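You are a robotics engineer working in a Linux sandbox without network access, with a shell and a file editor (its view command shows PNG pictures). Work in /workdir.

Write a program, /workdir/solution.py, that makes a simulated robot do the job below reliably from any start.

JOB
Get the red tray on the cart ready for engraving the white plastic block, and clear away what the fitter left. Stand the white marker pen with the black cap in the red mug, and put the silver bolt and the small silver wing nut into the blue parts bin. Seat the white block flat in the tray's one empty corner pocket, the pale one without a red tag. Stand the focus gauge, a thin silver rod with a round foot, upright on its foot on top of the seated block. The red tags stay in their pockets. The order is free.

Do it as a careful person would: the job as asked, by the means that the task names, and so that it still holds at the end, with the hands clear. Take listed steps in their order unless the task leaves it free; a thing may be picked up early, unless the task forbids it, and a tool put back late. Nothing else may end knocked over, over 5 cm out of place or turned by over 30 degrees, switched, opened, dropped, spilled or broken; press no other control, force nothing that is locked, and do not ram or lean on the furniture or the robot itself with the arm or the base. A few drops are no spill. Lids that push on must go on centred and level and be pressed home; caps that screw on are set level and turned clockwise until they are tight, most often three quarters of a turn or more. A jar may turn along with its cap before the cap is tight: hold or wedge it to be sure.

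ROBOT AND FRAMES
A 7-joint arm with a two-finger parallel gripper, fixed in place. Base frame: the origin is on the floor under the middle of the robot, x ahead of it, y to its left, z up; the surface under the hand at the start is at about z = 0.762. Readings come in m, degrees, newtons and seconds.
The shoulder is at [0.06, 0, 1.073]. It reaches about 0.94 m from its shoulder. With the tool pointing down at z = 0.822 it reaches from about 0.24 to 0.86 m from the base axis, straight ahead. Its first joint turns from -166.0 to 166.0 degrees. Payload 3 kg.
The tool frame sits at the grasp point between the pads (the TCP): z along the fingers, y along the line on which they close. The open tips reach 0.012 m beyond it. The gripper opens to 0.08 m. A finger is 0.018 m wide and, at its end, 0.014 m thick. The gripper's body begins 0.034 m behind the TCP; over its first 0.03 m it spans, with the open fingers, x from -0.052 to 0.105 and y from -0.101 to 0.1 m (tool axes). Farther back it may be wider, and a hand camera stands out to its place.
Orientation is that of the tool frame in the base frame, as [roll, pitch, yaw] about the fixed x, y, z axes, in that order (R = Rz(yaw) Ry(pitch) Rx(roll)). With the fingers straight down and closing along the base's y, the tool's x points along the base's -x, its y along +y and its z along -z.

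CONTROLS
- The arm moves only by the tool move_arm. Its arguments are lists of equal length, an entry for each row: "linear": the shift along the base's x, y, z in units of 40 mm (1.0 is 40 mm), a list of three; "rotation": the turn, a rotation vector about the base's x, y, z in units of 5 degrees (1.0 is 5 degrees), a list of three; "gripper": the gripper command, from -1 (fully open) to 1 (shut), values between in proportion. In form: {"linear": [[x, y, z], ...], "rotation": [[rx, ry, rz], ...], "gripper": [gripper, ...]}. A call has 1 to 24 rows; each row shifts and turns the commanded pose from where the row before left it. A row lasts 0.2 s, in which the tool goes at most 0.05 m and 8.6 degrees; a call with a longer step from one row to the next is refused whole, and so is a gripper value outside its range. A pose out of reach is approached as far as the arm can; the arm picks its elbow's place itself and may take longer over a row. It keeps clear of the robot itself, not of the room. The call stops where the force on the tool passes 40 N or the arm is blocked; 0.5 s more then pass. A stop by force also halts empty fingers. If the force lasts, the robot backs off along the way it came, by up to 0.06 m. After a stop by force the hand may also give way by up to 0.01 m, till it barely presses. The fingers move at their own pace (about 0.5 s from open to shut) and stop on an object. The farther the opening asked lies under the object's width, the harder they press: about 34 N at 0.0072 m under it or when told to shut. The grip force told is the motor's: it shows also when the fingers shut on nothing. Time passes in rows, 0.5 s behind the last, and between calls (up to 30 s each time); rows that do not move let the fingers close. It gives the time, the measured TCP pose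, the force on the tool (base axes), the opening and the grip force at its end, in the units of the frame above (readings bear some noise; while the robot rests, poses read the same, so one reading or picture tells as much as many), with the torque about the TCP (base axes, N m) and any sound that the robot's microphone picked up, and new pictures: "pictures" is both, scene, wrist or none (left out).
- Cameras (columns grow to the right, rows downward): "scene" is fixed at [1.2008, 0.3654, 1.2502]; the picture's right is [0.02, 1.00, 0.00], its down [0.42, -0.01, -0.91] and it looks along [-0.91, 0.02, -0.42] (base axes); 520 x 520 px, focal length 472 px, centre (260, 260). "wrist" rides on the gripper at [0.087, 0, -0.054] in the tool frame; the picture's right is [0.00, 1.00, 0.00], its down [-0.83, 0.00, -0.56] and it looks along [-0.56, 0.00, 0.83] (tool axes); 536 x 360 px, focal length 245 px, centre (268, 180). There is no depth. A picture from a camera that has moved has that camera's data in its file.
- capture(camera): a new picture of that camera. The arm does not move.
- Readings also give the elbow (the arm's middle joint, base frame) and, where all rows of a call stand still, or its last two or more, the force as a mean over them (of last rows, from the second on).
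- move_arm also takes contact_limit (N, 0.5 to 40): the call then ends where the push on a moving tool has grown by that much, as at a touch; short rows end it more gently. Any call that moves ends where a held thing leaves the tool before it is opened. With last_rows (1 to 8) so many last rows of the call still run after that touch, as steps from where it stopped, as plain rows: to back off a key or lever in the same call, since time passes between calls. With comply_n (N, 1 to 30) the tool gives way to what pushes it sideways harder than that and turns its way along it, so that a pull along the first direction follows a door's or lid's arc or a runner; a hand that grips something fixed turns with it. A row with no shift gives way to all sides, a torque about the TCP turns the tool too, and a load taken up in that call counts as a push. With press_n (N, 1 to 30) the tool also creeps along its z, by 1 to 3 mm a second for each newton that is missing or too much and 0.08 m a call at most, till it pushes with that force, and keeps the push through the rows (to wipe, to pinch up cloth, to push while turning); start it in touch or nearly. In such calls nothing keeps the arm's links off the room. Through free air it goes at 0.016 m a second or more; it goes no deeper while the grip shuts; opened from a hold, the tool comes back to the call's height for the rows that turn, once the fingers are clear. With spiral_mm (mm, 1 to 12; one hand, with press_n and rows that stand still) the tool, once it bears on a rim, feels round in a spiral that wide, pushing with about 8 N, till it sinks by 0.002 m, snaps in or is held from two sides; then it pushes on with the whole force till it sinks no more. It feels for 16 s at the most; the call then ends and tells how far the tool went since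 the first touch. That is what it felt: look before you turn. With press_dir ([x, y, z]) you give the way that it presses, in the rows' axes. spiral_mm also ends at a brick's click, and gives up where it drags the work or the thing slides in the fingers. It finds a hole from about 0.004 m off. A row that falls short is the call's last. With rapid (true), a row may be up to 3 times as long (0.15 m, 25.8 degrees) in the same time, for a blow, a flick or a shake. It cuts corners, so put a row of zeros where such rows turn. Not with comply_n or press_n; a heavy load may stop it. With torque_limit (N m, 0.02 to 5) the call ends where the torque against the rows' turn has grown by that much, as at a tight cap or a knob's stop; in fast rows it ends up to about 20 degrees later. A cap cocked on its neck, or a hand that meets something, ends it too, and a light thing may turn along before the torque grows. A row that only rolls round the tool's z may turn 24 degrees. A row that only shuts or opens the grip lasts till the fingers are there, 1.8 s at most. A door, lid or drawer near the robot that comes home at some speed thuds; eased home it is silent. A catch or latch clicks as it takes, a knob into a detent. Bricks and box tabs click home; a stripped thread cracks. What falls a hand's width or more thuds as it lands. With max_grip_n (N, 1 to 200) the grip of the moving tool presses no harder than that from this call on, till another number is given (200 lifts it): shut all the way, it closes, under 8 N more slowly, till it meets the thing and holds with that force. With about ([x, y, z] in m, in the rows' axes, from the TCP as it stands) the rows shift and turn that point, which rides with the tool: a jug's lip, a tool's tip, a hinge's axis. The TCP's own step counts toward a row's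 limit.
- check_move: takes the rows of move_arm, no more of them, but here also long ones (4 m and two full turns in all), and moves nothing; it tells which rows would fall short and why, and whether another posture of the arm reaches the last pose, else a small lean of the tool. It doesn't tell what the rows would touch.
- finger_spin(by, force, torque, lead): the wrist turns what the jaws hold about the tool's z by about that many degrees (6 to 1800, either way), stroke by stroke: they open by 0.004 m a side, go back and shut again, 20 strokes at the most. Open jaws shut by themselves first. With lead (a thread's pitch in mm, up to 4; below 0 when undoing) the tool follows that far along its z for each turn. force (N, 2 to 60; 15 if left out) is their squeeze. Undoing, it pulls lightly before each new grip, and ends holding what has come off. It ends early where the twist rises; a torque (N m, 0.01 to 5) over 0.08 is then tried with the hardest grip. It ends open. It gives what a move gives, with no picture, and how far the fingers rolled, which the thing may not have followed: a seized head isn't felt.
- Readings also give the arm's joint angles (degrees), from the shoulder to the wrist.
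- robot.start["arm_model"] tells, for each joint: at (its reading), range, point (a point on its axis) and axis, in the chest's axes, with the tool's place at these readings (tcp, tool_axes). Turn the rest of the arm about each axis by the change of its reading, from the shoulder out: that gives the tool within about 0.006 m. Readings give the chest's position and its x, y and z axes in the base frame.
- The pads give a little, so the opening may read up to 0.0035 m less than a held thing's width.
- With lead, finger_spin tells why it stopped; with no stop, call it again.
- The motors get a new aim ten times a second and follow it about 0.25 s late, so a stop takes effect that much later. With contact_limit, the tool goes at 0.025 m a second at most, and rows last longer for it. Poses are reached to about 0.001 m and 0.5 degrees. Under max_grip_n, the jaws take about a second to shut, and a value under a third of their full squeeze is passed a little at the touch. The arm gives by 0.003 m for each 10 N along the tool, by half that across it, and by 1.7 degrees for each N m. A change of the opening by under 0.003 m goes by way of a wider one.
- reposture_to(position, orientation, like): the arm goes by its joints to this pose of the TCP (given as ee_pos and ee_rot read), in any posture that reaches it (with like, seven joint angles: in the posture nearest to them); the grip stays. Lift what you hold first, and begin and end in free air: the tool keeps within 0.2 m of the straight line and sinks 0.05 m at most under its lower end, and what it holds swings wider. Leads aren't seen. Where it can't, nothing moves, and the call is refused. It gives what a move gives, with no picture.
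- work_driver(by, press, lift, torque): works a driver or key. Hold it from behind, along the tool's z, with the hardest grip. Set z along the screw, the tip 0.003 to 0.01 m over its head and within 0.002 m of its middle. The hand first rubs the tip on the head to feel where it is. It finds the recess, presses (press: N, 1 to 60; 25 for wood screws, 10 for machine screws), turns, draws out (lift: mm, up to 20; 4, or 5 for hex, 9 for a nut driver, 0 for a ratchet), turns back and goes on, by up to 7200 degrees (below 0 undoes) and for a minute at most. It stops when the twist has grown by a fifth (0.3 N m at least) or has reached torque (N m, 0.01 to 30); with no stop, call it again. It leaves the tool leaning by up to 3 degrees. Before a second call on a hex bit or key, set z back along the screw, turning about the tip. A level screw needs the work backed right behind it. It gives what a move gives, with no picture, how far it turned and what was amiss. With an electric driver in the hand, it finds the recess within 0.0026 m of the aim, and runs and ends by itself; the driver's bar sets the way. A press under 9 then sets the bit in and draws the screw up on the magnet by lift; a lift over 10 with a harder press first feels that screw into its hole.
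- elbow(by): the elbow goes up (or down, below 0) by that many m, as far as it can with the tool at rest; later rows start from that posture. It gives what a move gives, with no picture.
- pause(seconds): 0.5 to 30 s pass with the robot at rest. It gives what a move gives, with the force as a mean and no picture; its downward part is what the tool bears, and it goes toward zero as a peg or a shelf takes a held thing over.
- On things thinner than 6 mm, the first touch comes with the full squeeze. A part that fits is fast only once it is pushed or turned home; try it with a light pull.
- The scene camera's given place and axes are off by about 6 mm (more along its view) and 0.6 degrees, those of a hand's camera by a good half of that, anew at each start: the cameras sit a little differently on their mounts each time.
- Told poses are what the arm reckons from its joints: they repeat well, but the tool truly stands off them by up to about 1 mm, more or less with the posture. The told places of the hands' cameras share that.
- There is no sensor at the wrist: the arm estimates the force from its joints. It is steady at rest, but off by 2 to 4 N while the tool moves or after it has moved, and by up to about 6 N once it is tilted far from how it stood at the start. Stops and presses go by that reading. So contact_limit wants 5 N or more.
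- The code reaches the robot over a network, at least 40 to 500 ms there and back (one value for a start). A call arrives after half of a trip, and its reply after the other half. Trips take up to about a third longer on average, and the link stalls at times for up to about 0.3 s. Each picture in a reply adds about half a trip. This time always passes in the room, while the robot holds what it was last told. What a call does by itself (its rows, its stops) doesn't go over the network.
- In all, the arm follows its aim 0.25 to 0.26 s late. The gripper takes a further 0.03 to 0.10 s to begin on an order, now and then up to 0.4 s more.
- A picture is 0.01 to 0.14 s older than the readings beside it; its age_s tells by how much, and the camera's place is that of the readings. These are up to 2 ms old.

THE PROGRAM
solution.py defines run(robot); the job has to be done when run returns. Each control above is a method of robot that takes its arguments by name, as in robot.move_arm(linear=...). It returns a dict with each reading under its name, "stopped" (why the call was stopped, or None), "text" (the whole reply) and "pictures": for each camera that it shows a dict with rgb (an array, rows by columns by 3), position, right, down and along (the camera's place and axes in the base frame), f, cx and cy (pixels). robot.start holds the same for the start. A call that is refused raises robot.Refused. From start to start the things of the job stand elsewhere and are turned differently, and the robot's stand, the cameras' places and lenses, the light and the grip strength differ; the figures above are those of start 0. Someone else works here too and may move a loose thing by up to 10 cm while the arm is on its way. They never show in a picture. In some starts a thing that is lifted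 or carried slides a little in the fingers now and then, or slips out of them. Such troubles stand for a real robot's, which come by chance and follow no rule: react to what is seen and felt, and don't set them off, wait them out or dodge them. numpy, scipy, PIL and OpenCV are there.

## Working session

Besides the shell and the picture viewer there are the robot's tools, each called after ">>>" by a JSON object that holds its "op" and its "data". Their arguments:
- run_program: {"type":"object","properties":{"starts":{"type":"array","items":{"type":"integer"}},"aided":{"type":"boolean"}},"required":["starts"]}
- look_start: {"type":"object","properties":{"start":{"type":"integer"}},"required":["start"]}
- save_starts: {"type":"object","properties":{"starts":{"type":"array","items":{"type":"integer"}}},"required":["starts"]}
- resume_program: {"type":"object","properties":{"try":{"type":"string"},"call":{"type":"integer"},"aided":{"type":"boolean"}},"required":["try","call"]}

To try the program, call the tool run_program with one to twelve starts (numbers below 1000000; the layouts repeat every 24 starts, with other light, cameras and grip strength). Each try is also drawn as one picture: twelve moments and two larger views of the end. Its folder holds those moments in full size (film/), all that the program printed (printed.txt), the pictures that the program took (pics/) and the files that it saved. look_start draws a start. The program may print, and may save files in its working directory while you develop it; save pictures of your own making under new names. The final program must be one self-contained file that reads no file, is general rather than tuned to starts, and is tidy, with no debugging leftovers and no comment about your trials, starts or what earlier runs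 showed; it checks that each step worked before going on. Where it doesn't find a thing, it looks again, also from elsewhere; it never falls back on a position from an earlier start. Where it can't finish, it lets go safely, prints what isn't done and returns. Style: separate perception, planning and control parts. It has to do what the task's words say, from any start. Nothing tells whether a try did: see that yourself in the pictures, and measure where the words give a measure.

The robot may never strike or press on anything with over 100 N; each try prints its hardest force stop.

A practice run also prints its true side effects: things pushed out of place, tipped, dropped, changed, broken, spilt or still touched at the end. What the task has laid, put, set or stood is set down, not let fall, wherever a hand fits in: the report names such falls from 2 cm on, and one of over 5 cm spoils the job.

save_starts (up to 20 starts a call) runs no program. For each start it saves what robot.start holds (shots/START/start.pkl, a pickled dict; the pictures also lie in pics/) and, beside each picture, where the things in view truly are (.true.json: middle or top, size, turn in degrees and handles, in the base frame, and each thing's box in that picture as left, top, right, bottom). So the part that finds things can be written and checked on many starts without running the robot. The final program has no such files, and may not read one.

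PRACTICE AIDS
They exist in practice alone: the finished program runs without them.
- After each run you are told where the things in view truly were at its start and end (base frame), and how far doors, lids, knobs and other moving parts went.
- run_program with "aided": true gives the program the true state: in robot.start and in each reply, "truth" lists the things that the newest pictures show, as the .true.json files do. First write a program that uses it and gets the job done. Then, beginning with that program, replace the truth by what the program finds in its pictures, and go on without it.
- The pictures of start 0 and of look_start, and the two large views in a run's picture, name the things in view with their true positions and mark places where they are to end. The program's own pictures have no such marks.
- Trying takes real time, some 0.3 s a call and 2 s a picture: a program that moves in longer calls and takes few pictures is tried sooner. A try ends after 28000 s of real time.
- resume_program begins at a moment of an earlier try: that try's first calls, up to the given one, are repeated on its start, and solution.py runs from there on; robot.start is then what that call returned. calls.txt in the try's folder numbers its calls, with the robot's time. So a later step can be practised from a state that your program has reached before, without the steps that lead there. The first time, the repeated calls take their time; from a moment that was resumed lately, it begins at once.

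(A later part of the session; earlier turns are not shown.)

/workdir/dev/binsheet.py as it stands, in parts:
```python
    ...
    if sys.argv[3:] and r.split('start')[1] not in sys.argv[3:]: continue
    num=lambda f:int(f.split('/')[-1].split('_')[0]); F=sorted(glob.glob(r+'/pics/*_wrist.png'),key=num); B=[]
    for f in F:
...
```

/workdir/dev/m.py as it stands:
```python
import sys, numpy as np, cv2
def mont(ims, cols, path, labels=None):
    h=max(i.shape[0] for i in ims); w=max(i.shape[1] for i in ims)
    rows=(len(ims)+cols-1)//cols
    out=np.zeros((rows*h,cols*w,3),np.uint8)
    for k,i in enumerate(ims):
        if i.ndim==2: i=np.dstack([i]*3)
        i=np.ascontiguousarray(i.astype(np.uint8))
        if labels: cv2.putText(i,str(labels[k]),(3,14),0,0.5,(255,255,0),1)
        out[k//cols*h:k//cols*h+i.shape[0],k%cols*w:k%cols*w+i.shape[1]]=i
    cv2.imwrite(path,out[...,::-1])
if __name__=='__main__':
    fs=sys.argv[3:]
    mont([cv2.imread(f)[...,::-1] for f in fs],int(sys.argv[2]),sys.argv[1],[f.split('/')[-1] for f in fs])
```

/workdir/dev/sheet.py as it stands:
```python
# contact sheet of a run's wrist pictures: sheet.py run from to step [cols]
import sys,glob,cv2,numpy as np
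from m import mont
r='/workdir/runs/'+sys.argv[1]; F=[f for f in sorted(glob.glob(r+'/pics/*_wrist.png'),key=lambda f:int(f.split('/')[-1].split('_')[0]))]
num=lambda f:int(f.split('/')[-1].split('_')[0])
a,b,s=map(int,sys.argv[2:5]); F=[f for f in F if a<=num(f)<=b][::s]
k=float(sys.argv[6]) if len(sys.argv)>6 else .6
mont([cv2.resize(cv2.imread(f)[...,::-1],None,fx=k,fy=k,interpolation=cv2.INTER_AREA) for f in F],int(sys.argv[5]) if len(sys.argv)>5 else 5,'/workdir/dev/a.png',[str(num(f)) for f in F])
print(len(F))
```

View /workdir/dev/a.png

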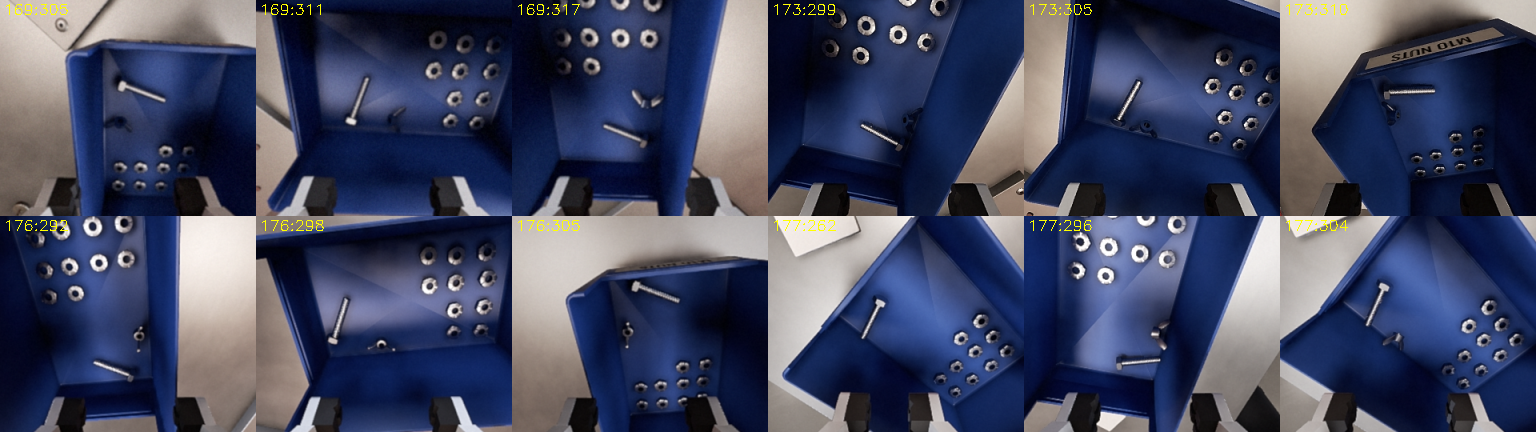

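>>> {"op": "run_program", "data": {"starts": [180,181,182,183,184,185,186,187,188,189,190,191]}}

```text
start 180: the program ran to its end; ended at 656 s after 407 calls; force stops 0; side effects: none; picture: runs/037_start180/film.png
truly, at the start (base frame, m): marker pen middle [0.607, 0.087, 0.778], turned -90.0 degrees; red mug middle [0.313, 0.312, 0.811], turned 95.0 degrees; bolt middle [0.789, -0.089, 0.778], turned -90.0 degrees; parts bin middle [0.405, -0.325, 0.824], turned 16.0 degrees; wing nut middle [0.792, 0.105, 0.779], turned -90.0 degrees; white plastic block middle [0.623, -0.26, 0.769], turned 128.0 degrees; red tray corner pocket top [0.646, -0.117, 0.766], turned -87.0 degrees; focus gauge middle [0.41, 0.049, 0.798], turned -58.0 degrees; nut middle [0.396, -0.237, 0.77], turned 120.0 degrees; nut middle [0.365, -0.246, 0.77], turned 110.0 degrees; nut middle [0.426, -0.228, 0.77], turned 107.0 degrees; nut middle [0.406, -0.27, 0.77], turned 115.0 degrees; nut middle [0.375, -0.279, 0.77], turned 126.0 degrees; nut middle [0.34, -0.258, 0.77], turned 140.0 degrees; nut middle [0.434, -0.261, 0.77], turned 154.0 degrees; nut middle [0.349, -0.288, 0.77], turned 137.0 degrees
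truly, at the end (base frame, m): marker pen middle [0.316, 0.279, 0.834], turned -75.0 degrees; red mug middle [0.313, 0.313, 0.811], turned 95.0 degrees; parts bin middle [0.405, -0.325, 0.824], turned 16.0 degrees; wing nut middle [0.472, -0.341, 0.772], turned -73.0 degrees; white plastic block middle [0.645, -0.119, 0.773], turned 94.0 degrees; red tray corner pocket top [0.646, -0.117, 0.766], turned -87.0 degrees; focus gauge middle [0.645, -0.118, 0.817], turned -60.0 degrees; red tag blank middle [0.701, -0.114, 0.768], turned -87.0 degrees; red tag blank middle [0.641, -0.035, 0.768], turned -87.0 degrees; red tag blank middle [0.696, -0.032, 0.768], turned -87.0 degrees; red tag blank middle [0.778, -0.109, 0.768], turned -87.0 degrees; red tag blank middle [0.773, -0.027, 0.768], turned -87.0 degrees; red tray middle [0.732, 0.012, 0.765], turned -87.0 degrees; red tag blank middle [0.833, -0.106, 0.768], turned -87.0 degrees; red tag blank middle [0.636, 0.047, 0.768], turned -87.0 degrees; red tag blank middle [0.691, 0.051, 0.768], turned -87.0 degrees
All done.

start 181: the program ran to its end; ended at 539 s after 439 calls; force stops 0; side effects: bolt was let fall 2 cm into its place; picture: runs/037_start181/film.png
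truly, at the start (base frame, m): marker pen middle [0.562, -0.297, 0.778], turned -135.0 degrees; red mug middle [0.544, -0.032, 0.811], turned 113.0 degrees; bolt middle [0.566, -0.55, 0.778], turned -135.0 degrees; parts bin middle [0.04, -0.458, 0.824], turned 40.0 degrees; wing nut middle [0.705, -0.415, 0.779], turned -135.0 degrees; white plastic block middle [0.265, -0.422, 0.769], turned -160.0 degrees; red tray corner pocket top [0.445, -0.469, 0.766], turned -131.0 degrees; focus gauge middle [0.329, -0.371, 0.798], turned 8.0 degrees; nut middle [0.013, -0.45, 0.77], turned 144.0 degrees; nut middle [0.019, -0.407, 0.77], turned 139.0 degrees; nut middle [-0.006, -0.428, 0.77], turned 149.0 degrees; nut middle [0.041, -0.387, 0.77], turned 178.0 degrees; nut middle [-0.01, -0.471, 0.77], turned 178.0 degrees; nut middle [-0.027, -0.447, 0.77], turned 160.0 degrees; nut middle [-0.004, -0.381, 0.77], turned 143.0 degrees; nut middle [0.02, -0.361, 0.77], turned 131.0 degrees
truly, at the end (base frame, m): marker pen middle [0.561, -0.041, 0.832], turned -147.0 degrees; red mug middle [0.544, -0.032, 0.811], turned 113.0 degrees; parts bin middle [0.04, -0.458, 0.824], turned 40.0 degrees; white plastic block middle [0.444, -0.47, 0.773], turned -131.0 degrees; red tray corner pocket top [0.445, -0.469, 0.766], turned -131.0 degrees; focus gauge middle [0.443, -0.47, 0.817], turned 14.0 degrees; red tag blank middle [0.486, -0.505, 0.768], turned -131.0 degrees; red tag blank middle [0.5, -0.407, 0.768], turned -131.0 degrees; red tag blank middle [0.541, -0.444, 0.768], turned -131.0 degrees; red tag blank middle [0.544, -0.557, 0.768], turned -131.0 degrees; red tray middle [0.597, -0.438, 0.765], turned -131.0 degrees; red tag blank middle [0.598, -0.495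, 0.768], turned -131.0 degrees; red tag blank middle [0.554, -0.345, 0.768], turned -131.0 degrees; red tag blank middle [0.595, -0.382, 0.768], turned -131.0 degrees; red tag blank middle [0.585, -0.593, 0.768], turned -131.0 degrees; red tag blank middle [0.653, -0.433, 0.768], turned -131.0 degrees
the mug may have been moved
All done.

start 182: the program ran to its end; ended at 543 s after 456 calls; force stops 0; side effects: none; picture: runs/037_start182/film.png
truly, at the start (base frame, m): marker pen middle [0.607, 0.188, 0.778], turned -90.0 degrees; red mug middle [0.397, 0.324, 0.811], turned 93.0 degrees; bolt middle [0.789, 0.011, 0.778], turned -90.0 degrees; parts bin middle [0.378, -0.365, 0.824], turned 40.0 degrees; wing nut middle [0.792, 0.205, 0.779], turned -90.0 degrees; white plastic block middle [0.373, -0.007, 0.769], turned 6.0 degrees; red tray corner pocket top [0.646, -0.017, 0.766], turned -87.0 degrees; focus gauge middle [0.494, 0.024, 0.798], turned -46.0 degrees; nut middle [0.359, -0.268, 0.77], turned 131.0 degrees; nut middle [0.379, -0.294, 0.77], turned 178.0 degrees; nut middle [0.357, -0.314, 0.77], turned 139.0 degrees; nut middle [0.335, -0.288, 0.77], turned 143.0 degrees; nut middle [0.333, -0.335, 0.77], turned 149.0 degrees; nut middle [0.31, -0.308, 0.77], turned 134.0 degrees; nut middle [0.352, -0.357, 0.77], turned 144.0 degrees; nut middle [0.292, -0.33, 0.77], turned 163.0 degrees
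truly, at the end (base frame, m): marker pen middle [0.387, 0.298, 0.833], turned -138.0 degrees; red mug middle [0.397, 0.324, 0.811], turned 93.0 degrees; parts bin middle [0.378, -0.365, 0.824], turned 40.0 degrees; white plastic block middle [0.647, -0.016, 0.773], turned 94.0 degrees; red tray corner pocket top [0.646, -0.017, 0.766], turned -86.0 degrees; focus gauge middle [0.646, -0.014, 0.817], turned -45.0 degrees; red tag blank middle [0.701, -0.014, 0.768], turned -86.0 degrees; red tag blank middle [0.641, 0.065, 0.768], turned -86.0 degrees; red tag blank middle [0.696, 0.068, 0.768], turned -86.0 degrees; red tag blank middle [0.778, -0.009, 0.768], turned -87.0 degrees; red tag blank middle [0.773, 0.073, 0.768], turned -86.0 degrees; red tray middle [0.732, 0.112, 0.765], turned -86.0 degrees; red tag blank middle [0.833, -0.006, 0.768], turned -86.0 degrees; red tag blank middle [0.636, 0.147, 0.768], turned -86.0 degrees; red tag blank middle [0.691, 0.151, 0.768], turned -86.0 degrees; red tag blank middle [0.828, 0.077, 0.768], turned -86.0 degrees
the block slipped out of the fingers
All done.

start 183: the program ran to its end; ended at 714 s after 602 calls; force stops 0; side effects: none; picture: runs/037_start183/film.png
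truly, at the start (base frame, m): marker pen middle [0.367, 0.562, 0.778], turned -45.0 degrees; red mug middle [0.071, 0.666, 0.811], turned -125.0 degrees; bolt middle [0.621, 0.566, 0.778], turned -45.0 degrees; parts bin middle [0.679, -0.005, 0.824], turned -32.0 degrees; wing nut middle [0.486, 0.705, 0.779], turned -45.0 degrees; white plastic block middle [0.523, 0.292, 0.769], turned -14.0 degrees; red tray corner pocket top [0.54, 0.445, 0.766], turned -41.0 degrees; focus gauge middle [0.423, 0.159, 0.798], turned -170.0 degrees; red tag blank middle [0.354, 0.609, 0.768], turned -41.0 degrees; red tag blank middle [0.416, 0.554, 0.768], turned -41.0 degrees; red tag blank middle [0.478, 0.5, 0.768], turned -41.0 degrees
truly, at the end (base frame, m): marker pen middle [0.089, 0.677, 0.83], turned -17.0 degrees; red mug middle [0.071, 0.666, 0.811], turned -125.0 degrees; parts bin middle [0.679, -0.005, 0.824], turned -32.0 degrees; wing nut middle [0.648, -0.045, 0.771], turned 3.0 degrees; white plastic block middle [0.541, 0.445, 0.773], turned -41.0 degrees; red tray corner pocket top [0.54, 0.445, 0.766], turned -41.0 degrees; focus gauge middle [0.542, 0.445, 0.817], turned -166.0 degrees; red tag blank middle [0.478, 0.5, 0.768], turned -41.0 degrees; red tag blank middle [0.576, 0.486, 0.768], turned -41.0 degrees; red tag blank middle [0.514, 0.541, 0.768], turned -41.0 degrees; red tag blank middle [0.416, 0.554, 0.768], turned -41.0 degrees; red tag blank middle [0.627, 0.544, 0.768], turned -41.0 degrees; red tray middle [0.509, 0.597, 0.765], turned -41.0 degrees; red tag blank middle [0.565, 0.598, 0.768], turned -42.0 degrees; red tag blank middle [0.452, 0.595, 0.768], turned -41.0 degrees; red tag blank middle [0.664, 0.585, 0.768], turned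 -41.0 degrees
the bolt slipped out of the fingers
the nut slipped out of the fingers
the block may have been moved
the block slipped out of the fingers
All done.

start 184: the program ran to its end; ended at 679 s after 404 calls; force stops 0; side effects: none; picture: runs/037_start184/film.png
truly, at the start (base frame, m): marker pen middle [0.657, 0.187, 0.778], turned -90.0 degrees; red mug middle [0.339, 0.263, 0.811], turned -117.0 degrees; bolt middle [0.839, 0.011, 0.778], turned -90.0 degrees; parts bin middle [0.531, -0.303, 0.824], turned -21.0 degrees; wing nut middle [0.842, 0.205, 0.779], turned -90.0 degrees; white plastic block middle [0.56, -0.125, 0.769], turned 4.0 degrees; red tray corner pocket top [0.696, -0.017, 0.766], turned -87.0 degrees; focus gauge middle [0.548, 0.096, 0.798], turned 167.0 degrees
truly, at the end (base frame, m): marker pen middle [0.345, 0.293, 0.833], turned -75.0 degrees; red mug middle [0.339, 0.263, 0.811], turned -117.0 degrees; parts bin middle [0.531, -0.303, 0.824], turned -21.0 degrees; white plastic block middle [0.695, -0.018, 0.773], turned 93.0 degrees; red tray corner pocket top [0.696, -0.017, 0.766], turned -87.0 degrees; focus gauge middle [0.696, -0.018, 0.817], turned 164.0 degrees; red tag blank middle [0.691, 0.065, 0.768], turned -87.0 degrees; red tag blank middle [0.751, -0.014, 0.768], turned -87.0 degrees; red tag blank middle [0.746, 0.068, 0.768], turned -87.0 degrees; red tag blank middle [0.686, 0.147, 0.768], turned -87.0 degrees; red tag blank middle [0.828, -0.009, 0.768], turned -87.0 degrees; red tray middle [0.782, 0.112, 0.765], turned -87.0 degrees; red tag blank middle [0.823, 0.073, 0.768], turned -87.0 degrees; red tag blank middle [0.741, 0.151, 0.768], turned -87.0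 degrees; red tag blank middle [0.883, -0.006, 0.768], turned -87.0 degrees; red tag blank middle [0.818, 0.155, 0.768], turned -87.0 degrees
All done.

start 185: the program ran to its end; ended at 504 s after 397 calls; force stops 0; side effects: none; picture: runs/037_start185/film.png
truly, at the start (base frame, m): marker pen middle [0.332, 0.598, 0.778], turned -45.0 degrees; red mug middle [0.353, 0.442, 0.811], turned 95.0 degrees; bolt middle [0.586, 0.601, 0.778], turned -45.0 degrees; parts bin middle [0.617, 0.142, 0.824], turned 110.0 degrees; wing nut middle [0.45, 0.74, 0.779], turned -45.0 degrees; white plastic block middle [0.478, 0.34, 0.769], turned 73.0 degrees; red tray corner pocket top [0.504, 0.48, 0.766], turned -41.0 degrees; focus gauge middle [0.304, 0.255, 0.798], turned 7.0 degrees; nut middle [0.584, 0.083, 0.77], turned -130.0 degrees; nut middle [0.573, 0.109, 0.77], turned -140.0 degrees; nut middle [0.612, 0.09, 0.77], turned -112.0 degrees; nut middle [0.6, 0.12, 0.77], turned -146.0 degrees; nut middle [0.561, 0.139, 0.77], turned -151.0 degrees; nut middle [0.55, 0.167, 0.77], turned -112.0 degrees
truly, at the end (base frame, m): marker pen middle [0.347, 0.434, 0.832], turned -61.0 degrees; red mug middle [0.353, 0.442, 0.811], turned 95.0 degrees; parts bin middle [0.617, 0.142, 0.824], turned 110.0 degrees; white plastic block middle [0.505, 0.481, 0.773], turned 138.0 degrees; red tray corner pocket top [0.504, 0.48, 0.766], turned -41.0 degrees; focus gauge middle [0.504, 0.482, 0.817], turned 14.0 degrees; red tag blank middle [0.542, 0.523, 0.768], turned -41.0 degrees; red tag blank middle [0.442, 0.535, 0.768], turned -41.0 degrees; red tag blank middle [0.479, 0.576, 0.768], turned -41.0 degrees; red tag blank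 middle [0.592, 0.579, 0.768], turned -42.0 degrees; red tag blank middle [0.53, 0.634, 0.768], turned -41.0 degrees; red tray middle [0.474, 0.632, 0.765], turned -41.0 degrees; red tag blank middle [0.628, 0.62, 0.768], turned -41.0 degrees; red tag blank middle [0.381, 0.59, 0.768], turned -41.0 degrees; red tag blank middle [0.417, 0.631, 0.768], turned -41.0 degrees; red tag blank middle [0.566, 0.675, 0.768], turned -41.0 degrees
All done.

start 186: the program ran to its end; ended at 532 s after 407 calls; force stops 0; side effects: none; picture: runs/037_start186/film.png
truly, at the start (base frame, m): marker pen middle [0.403, 0.527, 0.778], turned -45.0 degrees; red mug middle [0.25, 0.408, 0.811], turned -10.0 degrees; bolt middle [0.657, 0.53, 0.778], turned -45.0 degrees; parts bin middle [0.694, -0.068, 0.824], turned 36.0 degrees; wing nut middle [0.521, 0.669, 0.779], turned -45.0 degrees; white plastic block middle [0.303, 0.239, 0.769], turned 25.0 degrees; red tray corner pocket top [0.575, 0.409, 0.766], turned -42.0 degrees; focus gauge middle [0.445, 0.202, 0.798], turned 63.0 degrees; red tag blank middle [0.513, 0.464, 0.768], turned -42.0 degrees; red tag blank middle [0.452, 0.519, 0.768], turned -42.0 degrees; red tag blank middle [0.39, 0.573, 0.768], turned -42.0 degrees; red tag blank middle [0.55, 0.505, 0.768], turned -42.0 degrees; red tag blank middle [0.488, 0.56, 0.768], turned -42.0 degrees; red tag blank middle [0.612, 0.451, 0.768], turned -42.0 degrees
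truly, at the end (base frame, m): marker pen middle [0.226, 0.396, 0.834], turned -103.0 degrees; red mug middle [0.25, 0.408, 0.811], turned -10.0 degrees; parts bin middle [0.694, -0.068, 0.824], turned 36.0 degrees; white plastic block middle [0.575, 0.408, 0.773], turned -42.0 degrees; red tray corner pocket top [0.575, 0.409, 0.766], turned -41.0 degrees; focus gauge middle [0.575, 0.408, 0.817], turned 75.0 degrees; red tag blank middle [0.612, 0.451, 0.768], turned -41.0 degrees; red tag blank middle [0.513, 0.464, 0.768], turned -41.0 degrees; red tag blank middle [0.55, 0.505, 0.768], turned -41.0 degrees; red tag blank middle [0.663, 0.509, 0.768], turned -41.0 degrees; red tray middle [0.544, 0.561, 0.765], turned -41.0 degrees; red tag blank middle [0.601, 0.563, 0.768], turned -41.0 degrees; red tag blank middle [0.452, 0.519, 0.768], turned -41.0 degrees; red tag blank middle [0.488, 0.56, 0.768], turned -41.0 degrees; red tag blank middle [0.699, 0.549, 0.768], turned -41.0 degrees; red tag blank middle [0.539, 0.618, 0.768], turned -41.0 degrees
All done.

start 187: the program ran to its end; ended at 569 s after 510 calls; force stops 0; side effects: none; picture: runs/037_start187/film.png
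truly, at the start (base frame, m): marker pen middle [0.607, 0.138, 0.778], turned -90.0 degrees; red mug middle [0.36, 0.184, 0.811], turned -126.0 degrees; bolt middle [0.789, -0.039, 0.778], turned -90.0 degrees; parts bin middle [0.486, -0.285, 0.824], turned 77.0 degrees; wing nut middle [0.792, 0.155, 0.779], turned -90.0 degrees; white plastic block middle [0.377, -0.016, 0.769], turned 167.0 degrees; red tray corner pocket top [0.646, -0.067, 0.766], turned -87.0 degrees; focus gauge middle [0.446, -0.113, 0.798], turned 100.0 degrees
truly, at the end (base frame, m): marker pen middle [0.373, 0.187, 0.832], turned -76.0 degrees; red mug middle [0.36, 0.184, 0.811], turned -126.0 degrees; parts bin middle [0.486, -0.285, 0.824], turned 77.0 degrees; white plastic block middle [0.647, -0.067, 0.773], turned 94.0 degrees; red tray corner pocket top [0.646, -0.067, 0.766], turned -86.0 degrees; focus gauge middle [0.647, -0.067, 0.817], turned 90.0 degrees; red tag blank middle [0.701, -0.064, 0.768], turned -86.0 degrees; red tag blank middle [0.641, 0.015, 0.768], turned -86.0 degrees; red tag blank middle [0.696, 0.018, 0.768], turned -86.0 degrees; red tag blank middle [0.778, -0.059, 0.768], turned -87.0 degrees; red tag blank middle [0.773, 0.023, 0.768], turned -87.0 degrees; red tray middle [0.732, 0.062, 0.765], turned -86.0 degrees; red tag blank middle [0.636, 0.097, 0.768], turned -87.0 degrees; red tag blank middle [0.833, -0.056, 0.768], turned -87.0 degrees; red tag blank middle [0.691, 0.101, 0.768], turned -86.0 degrees; red tag blank middle [0.828, 0.027, 0.768], turned -86.0 degrees
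the bolt slipped out of the fingers
the block slipped out of the fingers
Not done: setting down the bolt, which fell into its place

start 188: the program ran to its end; ended at 688 s after 564 calls; force stops 0; side effects: none; picture: runs/037_start188/film.png
truly, at the start (base frame, m): marker pen middle [0.607, 0.137, 0.778], turned -90.0 degrees; red mug middle [0.506, 0.329, 0.811], turned -108.0 degrees; bolt middle [0.789, -0.039, 0.778], turned -90.0 degrees; parts bin middle [0.423, -0.34, 0.824], turned 130.0 degrees; wing nut middle [0.792, 0.155, 0.779], turned -90.0 degrees; white plastic block middle [0.488, 0.023, 0.769], turned -60.0 degrees; red tray corner pocket top [0.646, -0.067, 0.766], turned -87.0 degrees; focus gauge middle [0.382, -0.122, 0.798], turned 155.0 degrees; nut middle [0.352, -0.339, 0.77], turned -92.0 degrees; nut middle [0.371, -0.361, 0.77], turned -131.0 degrees; nut middle [0.326, -0.359, 0.77], turned -139.0 degrees; nut middle [0.415, -0.366, 0.77], turned -126.0 degrees; nut middle [0.345, -0.383, 0.77], turned -127.0 degrees; nut middle [0.392, -0.385, 0.77], turned -121.0 degrees; nut middle [0.366, -0.408, 0.77], turned -137.0 degrees; nut middle [0.436, -0.39, 0.77], turned -92.0 degrees
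truly, at the end (base frame, m): marker pen middle [0.5, 0.343, 0.833], turned -153.0 degrees; red mug middle [0.506, 0.329, 0.811], turned -108.0 degrees; bolt middle [0.468, -0.273, 0.771], turned -76.0 degrees; parts bin middle [0.423, -0.34, 0.824], turned 130.0 degrees; white plastic block middle [0.645, -0.069, 0.773], turned -86.0 degrees; red tray corner pocket top [0.646, -0.067, 0.766], turned -87.0 degrees; focus gauge middle [0.646, -0.068, 0.817], turned 150.0 degrees; red tag blank middle [0.641, 0.015, 0.768], turned -87.0 degrees; red tag blank middle [0.701, -0.064, 0.768], turned -87.0 degrees; red tag blank middle [0.696, 0.018, 0.768], turned -87.0 degrees; red tag blank middle [0.636, 0.097, 0.768], turned -87.0 degrees; red tag blank middle [0.778, -0.059, 0.768], turned -87.0 degrees; red tray middle [0.732, 0.062, 0.765], turned -87.0 degrees; red tag blank middle [0.773, 0.023, 0.768], turned -87.0 degrees; red tag blank middle [0.691, 0.101, 0.768], turned -87.0 degrees; red tag blank middle [0.833, -0.056, 0.768], turned -87.0 degrees
the pen slipped out of the fingers
the block slipped out of the fingers
the block may have been moved
All done.

start 189: the program ran to its end; ended at 543 s after 411 calls; force stops 0; side effects: none; picture: runs/037_start189/film.png
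truly, at the start (base frame, m): marker pen middle [0.607, 0.188, 0.778], turned -90.0 degrees; red mug middle [0.367, 0.337, 0.811], turned -90.0 degrees; bolt middle [0.789, 0.011, 0.778], turned -90.0 degrees; parts bin middle [0.367, -0.214, 0.824], turned 112.0 degrees; wing nut middle [0.792, 0.205, 0.779], turned -90.0 degrees; white plastic block middle [0.438, 0.012, 0.769], turned -170.0 degrees; red tray corner pocket top [0.646, -0.017, 0.766], turned -87.0 degrees; focus gauge middle [0.446, 0.146, 0.798], turned 110.0 degrees; nut middle [0.3, -0.191, 0.77], turned -110.0 degrees; nut middle [0.351, -0.236, 0.77], turned -144.0 degrees; nut middle [0.312, -0.218, 0.77], turned -149.0 degrees; nut middle [0.324, -0.248, 0.77], turned -139.0 degrees; nut middle [0.364, -0.265, 0.77], turned -110.0 degrees; nut middle [0.336, -0.274, 0.77], turned -128.0 degrees; nut middle [0.292, -0.262, 0.77], turned -154.0 degrees; nut middle [0.307, -0.286, 0.77], turned -125.0 degrees
truly, at the end (base frame, m): marker pen middle [0.355, 0.349, 0.833], turned -137.0 degrees; red mug middle [0.367, 0.337, 0.811], turned -90.0 degrees; parts bin middle [0.367, -0.214, 0.824], turned 112.0 degrees; white plastic block middle [0.644, -0.017, 0.773], turned -86.0 degrees; red tray corner pocket top [0.646, -0.017, 0.766], turned -86.0 degrees; focus gauge middle [0.644, -0.018, 0.817], turned 120.0 degrees; red tag blank middle [0.701, -0.014, 0.768], turned -86.0 degrees; red tag blank middle [0.641, 0.065, 0.768], turned -86.0 degrees; red tag blank middle [0.696, 0.068, 0.768], turned -86.0 degrees; red tag blank middle [0.778, -0.009, 0.768], turned -86.0 degrees; red tag blank middle [0.773, 0.073, 0.768], turned -87.0 degrees; red tray middle [0.732, 0.112, 0.765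], turned -86.0 degrees; red tag blank middle [0.833, -0.006, 0.768], turned -87.0 degrees; red tag blank middle [0.636, 0.147, 0.768], turned -86.0 degrees; red tag blank middle [0.691, 0.151, 0.768], turned -86.0 degrees; red tag blank middle [0.828, 0.077, 0.768], turned -86.0 degrees
All done.

start 190: the program ran to its end; ended at 578 s after 401 calls; force stops 0; side effects: none; picture: runs/037_start190/film.png
truly, at the start (base frame, m): marker pen middle [0.657, 0.088, 0.778], turned -90.0 degrees; red mug middle [0.419, 0.365, 0.811], turned 92.0 degrees; bolt middle [0.839, -0.089, 0.778], turned -90.0 degrees; parts bin middle [0.488, -0.441, 0.824], turned -148.0 degrees; wing nut middle [0.842, 0.105, 0.779], turned -90.0 degrees; white plastic block middle [0.425, -0.063, 0.769], turned 155.0 degrees; red tray corner pocket top [0.696, -0.117, 0.766], turned -87.0 degrees; focus gauge middle [0.584, 0.006, 0.798], turned 112.0 degrees
truly, at the end (base frame, m): marker pen middle [0.424, 0.356, 0.832], turned -109.0 degrees; red mug middle [0.419, 0.365, 0.811], turned 92.0 degrees; bolt middle [0.457, -0.364, 0.775], turned -118.0 degrees; parts bin middle [0.488, -0.441, 0.824], turned -148.0 degrees; wing nut middle [0.521, -0.384, 0.772], turned -58.0 degrees; white plastic block middle [0.696, -0.116, 0.773], turned 93.0 degrees; red tray corner pocket top [0.696, -0.117, 0.766], turned -87.0 degrees; focus gauge middle [0.696, -0.117, 0.817], turned 120.0 degrees; red tag blank middle [0.751, -0.114, 0.768], turned -87.0 degrees; red tag blank middle [0.691, -0.035, 0.768], turned -87.0 degrees; red tag blank middle [0.746, -0.032, 0.768], turned -87.0 degrees; red tag blank middle [0.828, -0.109, 0.768], turned -87.0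 degrees; red tag blank middle [0.823, -0.027, 0.768], turned -87.0 degrees; red tray middle [0.782, 0.012, 0.765], turned -87.0 degrees; red tag blank middle [0.883, -0.106, 0.768], turned -87.0 degrees; red tag blank middle [0.686, 0.047, 0.768], turned -87.0 degrees
All done.

start 191: the program ran to its end; ended at 649 s after 570 calls; force stops 0; side effects: none; picture: runs/037_start191/film.png
truly, at the start (base frame, m): marker pen middle [0.707, 0.188, 0.778], turned -90.0 degrees; red mug middle [0.453, 0.471, 0.811], turned -55.0 degrees; bolt middle [0.889, 0.011, 0.778], turned -90.0 degrees; parts bin middle [0.531, -0.344, 0.824], turned -40.0 degrees; wing nut middle [0.892, 0.205, 0.779], turned -90.0 degrees; white plastic block middle [0.454, 0.035, 0.769], turned -111.0 degrees; red tray corner pocket top [0.746, -0.017, 0.766], turned -87.0 degrees; focus gauge middle [0.522, -0.121, 0.798], turned 133.0 degrees
truly, at the end (base frame, m): marker pen middle [0.449, 0.51, 0.834], turned 16.0 degrees; red mug middle [0.445, 0.492, 0.811], turned -52.0 degrees; parts bin middle [0.531, -0.344, 0.824], turned -40.0 degrees; white plastic block middle [0.747, -0.018, 0.773], turned -86.0 degrees; red tray corner pocket top [0.746, -0.017, 0.766], turned -86.0 degrees; focus gauge middle [0.747, -0.019, 0.817], turned 135.0 degrees; red tag blank middle [0.801, -0.014, 0.768], turned -86.0 degrees; red tag blank middle [0.741, 0.065, 0.768], turned -86.0 degrees; red tag blank middle [0.796, 0.068, 0.768], turned -86.0 degrees; red tag blank middle [0.878, -0.009, 0.768], turned -86.0 degrees; red tag blank middle [0.873, 0.073, 0.768], turned -86.0 degrees; red tray middle [0.832, 0.112, 0.765], turned -86.0 degrees; red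 tag blank middle [0.933, -0.006, 0.768], turned -86.0 degrees; red tag blank middle [0.736, 0.147, 0.768], turned -86.0 degrees; red tag blank middle [0.791, 0.151, 0.768], turned -86.0 degrees; red tag blank middle [0.928, 0.077, 0.768], turned -86.0 degrees
the bolt slipped out of the fingers
the nut slipped out of the fingers
the pen met something on its way down
Not done: setting down the bolt, which fell into its place
```

```bash
cd /workdir/dev; export OMP_NUM_THREADS=1; python sheet.py 037_start191 225 560 1 8 .37; sed -n 195,235p ../runs/037_start191/calls.txt | tr '\n' ';'
```

```text
49
195 233.4 s pause;196 233.4 s capture;197 235.0 s move_arm;198 236.1 s pause;199 236.1 s capture;200 237.2 s move_arm;201 238.9 s move_arm;202 240.4 s move_arm;203 241.8 s move_arm;204 242.1 s check_move;205 242.2 s check_move;206 247.0 s move_arm;207 248.0 s pause;208 248.1 s capture;209 248.6 s check_move;210 249.6 s move_arm;211 256.1 s move_arm;212 257.1 s move_arm;213 258.4 s move_arm;214 258.6 s check_move;215 258.7 s check_move;216 261.0 s move_arm;217 262.1 s pause;218 262.2 s capture;219 262.4 s check_move;220 262.4 s check_move;221 265.8 s move_arm;222 266.9 s pause;223 266.9 s capture;224 267.1 s check_move;225 267.2 s check_move;226 270.5 s move_arm;227 271.6 s pause;228 271.6 s capture;229 272.9 s check_move;230 273.0 s check_move;231 275.3 s move_arm;232 276.4 s pause;233 276.4 s capture;234 276.6 s check_move;235 276.7 s check_move;
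```

View /workdir/dev/a.png

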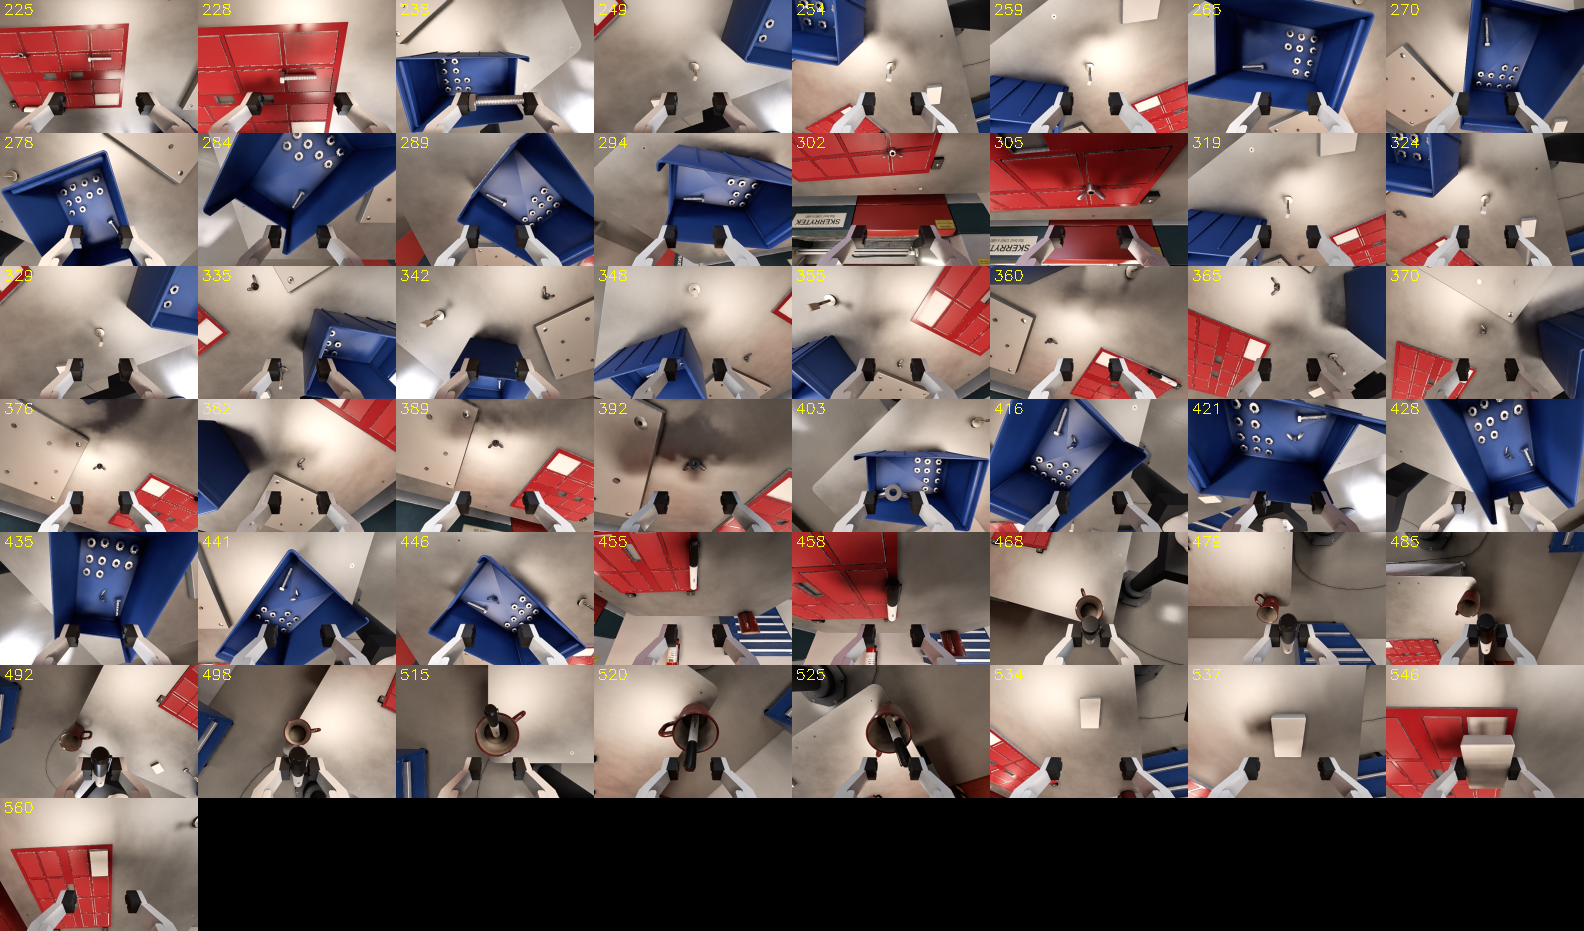

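```bash
cd /workdir/dev; export OMP_NUM_THREADS=1; python - <<'E'
import cv2,numpy as np
from m import mont
r='/workdir/runs/037_start191/pics/'
ns=[458,468,479,485,492,498]
mont([cv2.imread(r+f'{n}_wrist.png')[...,::-1].copy() for n in ns],3,'/workdir/dev/a.png',[str(n) for n in ns])
E
grep -n capture ../runs/037_start191/calls.txt | awk -F'[: ]' '{printf "%s ",$1}' | cut -c200-; echo; ls ../runs/037_start191/pics | grep png | sed 's/_wrist.png//' | sort -n | tr '\n' ' ' | cut -c200-; echo; sed -n 405,465p ../runs/037_start191/calls.txt | tr '\n' ';'
```

```text
 323 328 333 338 344 351 354 364 376 381 388 394 400 405 413 416 426 436 442 449 455 471 476 481 489 492 501 514 520 526 534 537 547 560 565 570 

 284 289 294 302 305 319 324 329 335 342 348 355 360 365 370 376 382 389 392 403 416 421 428 435 441 446 455 458 468 479 485 492 498 515 520 525 534 537 546 560 566 572 580 583 594 607 612 617 

405 473.1 s capture;406 477.3 s check_move;407 477.3 s check_move;408 478.1 s move_arm;409 478.2 s check_move;410 482.2 s move_arm;411 483.1 s elbow;412 484.1 s pause;413 484.2 s capture;414 485.7 s move_arm;415 486.8 s pause;416 486.9 s capture;417 488.0 s move_arm;418 489.6 s move_arm;419 490.6 s move_arm;420 492.0 s move_arm;421 492.2 s check_move;422 492.3 s check_move;423 497.5 s move_arm;424 498.4 s elbow;425 499.4 s pause;426 499.5 s capture;427 500.1 s check_move;428 501.6 s move_arm;429 506.6 s move_arm;430 507.9 s move_arm;431 508.1 s check_move;432 508.2 s check_move;433 509.9 s move_arm;434 510.8 s elbow;435 511.9 s pause;436 511.9 s capture;437 512.1 s check_move;438 512.2 s check_move;439 515.6 s move_arm;440 516.5 s elbow;441 517.5 s pause;442 517.6 s capture;443 517.8 s check_move;444 517.8 s check_move;445 523.3 s move_arm;446 525.1 s move_arm;447 526.2 s elbow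;448 527.2 s pause;449 527.3 s capture;450 528.0 s check_move;451 528.1 s check_move;452 530.3 s move_arm;453 531.2 s elbow;454 532.2 s pause;455 532.3 s capture;456 532.8 s check_move;457 532.9 s check_move;458 534.4 s move_arm;459 535.3 s elbow;460 536.2 s move_arm;461 541.2 s move_arm;462 543.2 s move_arm;463 544.6 s move_arm;464 546.0 s move_arm;465 546.9 s move_arm;
```

View /workdir/dev/a.png

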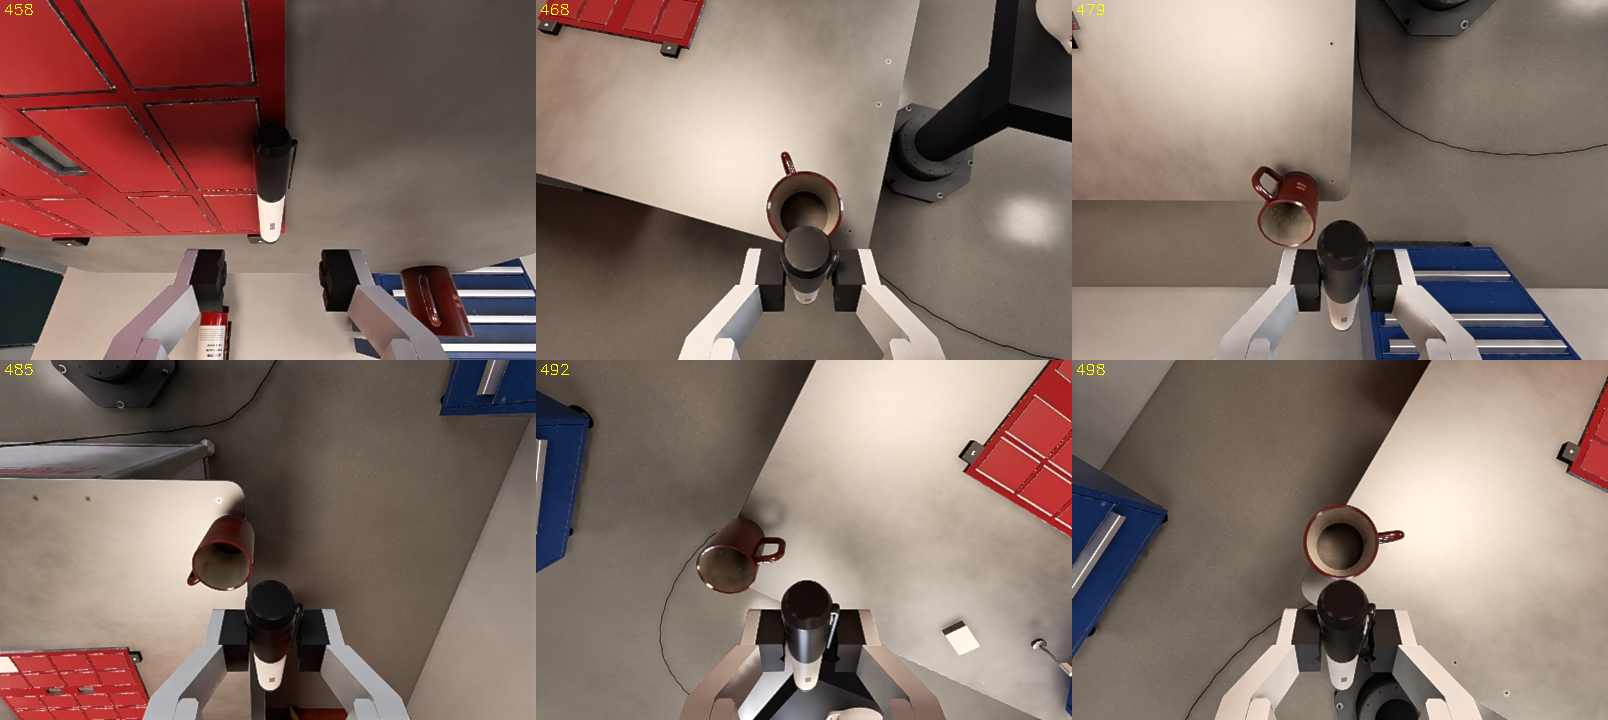

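```bash
cd /workdir; cat > solution.py <<'E'
import numpy as np
from scipy.spatial.transform import Rotation
def run(robot):
    print(robot.start.get('text','')[-260:], robot.start['force'])
    r = robot.pause(seconds=.5)
    c = robot.capture(camera='wrist')
    R = Rotation.from_euler('xyz', r['ee_rot'], degrees=True).as_matrix()
    print(r['ee_pos'], r['ee_rot'], r['opening'], r['grasp_force'])
    for t in c.get('truth', []):
        if 'pen' in t['name'] or 'mug' in t['name']:
            print(t, ((np.array(t['centre']) - r['ee_pos']) @ R * 1000).round(1))
E
```

```text
(no output)
```

>>> {"op": "resume_program", "data": {"try": "037_start191", "call": 426, "aided": true}}

```text
start 191: the program ran to its end; ended at 501 s after 2 calls; force stops 0; side effects: marker is still touched; picture: runs/038_start191/film.png
truly, at the start (base frame, m): marker pen middle [0.707, 0.188, 0.778], turned -90.0 degrees; red mug middle [0.453, 0.471, 0.811], turned -55.0 degrees; bolt middle [0.889, 0.011, 0.778], turned -90.0 degrees; parts bin middle [0.531, -0.344, 0.824], turned -40.0 degrees; wing nut middle [0.892, 0.205, 0.779], turned -90.0 degrees; white plastic block middle [0.454, 0.035, 0.769], turned -111.0 degrees; red tray corner pocket top [0.746, -0.017, 0.766], turned -87.0 degrees; focus gauge middle [0.522, -0.121, 0.798], turned 133.0 degrees
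truly, at the end (base frame, m): marker pen middle [0.428, 0.536, 0.962], turned -72.0 degrees; red mug middle [0.453, 0.471, 0.811], turned -55.0 degrees; parts bin middle [0.531, -0.344, 0.824], turned -40.0 degrees; white plastic block middle [0.454, 0.035, 0.769], turned -111.0 degrees; red tray corner pocket top [0.746, -0.017, 0.766], turned -86.0 degrees; focus gauge middle [0.522, -0.121, 0.798], turned 133.0 degrees
taken [-2.0, -1.7, -3.0]
[0.4309, 0.5295, 1.0098] [179.8, -47.0, -74.8] 0.0192 29.5
{'name': 'marker pen', 'centre': [0.428, 0.536, 0.962], 'size': [0.135, 0.02, 0.018], 'yaw': -72.0, 'tilt': 72, 'foot_top_z': [0.894, 1.029]} [-39.8   1.   27.5]
{'name': 'red mug', 'centre': [0.453, 0.471, 0.811], 'size': [0.115, 0.076, 0.097], 'yaw': -55.0, 'tilt': 0, 'foot_top_z': [0.762, 0.859], 'handles': [[0.481, 0.429, 0.817]]} [-102.9   -6.6  181.1]
```

>>> {"op": "resume_program", "data": {"try": "037_start191", "call": 429, "aided": true}}

```text
start 191: the program ran to its end; ended at 508 s after 2 calls; force stops 0; side effects: marker is still touched; picture: runs/039_start191/film.png
truly, at the start (base frame, m): marker pen middle [0.707, 0.188, 0.778], turned -90.0 degrees; red mug middle [0.453, 0.471, 0.811], turned -55.0 degrees; bolt middle [0.889, 0.011, 0.778], turned -90.0 degrees; parts bin middle [0.531, -0.344, 0.824], turned -40.0 degrees; wing nut middle [0.892, 0.205, 0.779], turned -90.0 degrees; white plastic block middle [0.454, 0.035, 0.769], turned -111.0 degrees; red tray corner pocket top [0.746, -0.017, 0.766], turned -87.0 degrees; focus gauge middle [0.522, -0.121, 0.798], turned 133.0 degrees
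truly, at the end (base frame, m): marker pen middle [0.44, 0.495, 0.874], turned -74.0 degrees; red mug middle [0.445, 0.492, 0.811], turned -52.0 degrees; parts bin middle [0.531, -0.344, 0.824], turned -40.0 degrees; white plastic block middle [0.454, 0.035, 0.769], turned -111.0 degrees; red tray corner pocket top [0.746, -0.017, 0.766], turned -86.0 degrees; focus gauge middle [0.522, -0.121, 0.798], turned 133.0 degrees; red tag blank middle [0.731, 0.23, 0.768], turned -87.0 degrees; red tag blank middle [0.786, 0.233, 0.768], turned -86.0 degrees
.0]
chest position: [-0.0001, -0.0001, 1.0731]
chest axes: [[1.0, 0.0, 0.0], [0.0, 1.0, 0.0], [0.0, 0.0, 1.0]]
stopped in row 12: the force on the tool changed by as much as was asked; the commanded pose now lies on the row's line, as far along as the tool got [-1.2, -0.5, -2.3]
[0.4466, 0.4758, 0.9167] [-180.0, -38.9, -75.7] 0.0192 30.1
{'name': 'marker pen', 'centre': [0.44, 0.495, 0.874], 'size': [0.135, 0.02, 0.018], 'yaw': -74.0, 'tilt': 55, 'foot_top_z': [0.813, 0.934]} [-42.6   1.7  20.5]
{'name': 'red mug', 'centre': [0.445, 0.492, 0.811], 'size': [0.115, 0.076, 0.097], 'yaw': -52.0, 'tilt': 0, 'foot_top_z': [0.762, 0.859], 'handles': [[0.476, 0.453, 0.817]]} [-78.9  -2.5  72.2]
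```

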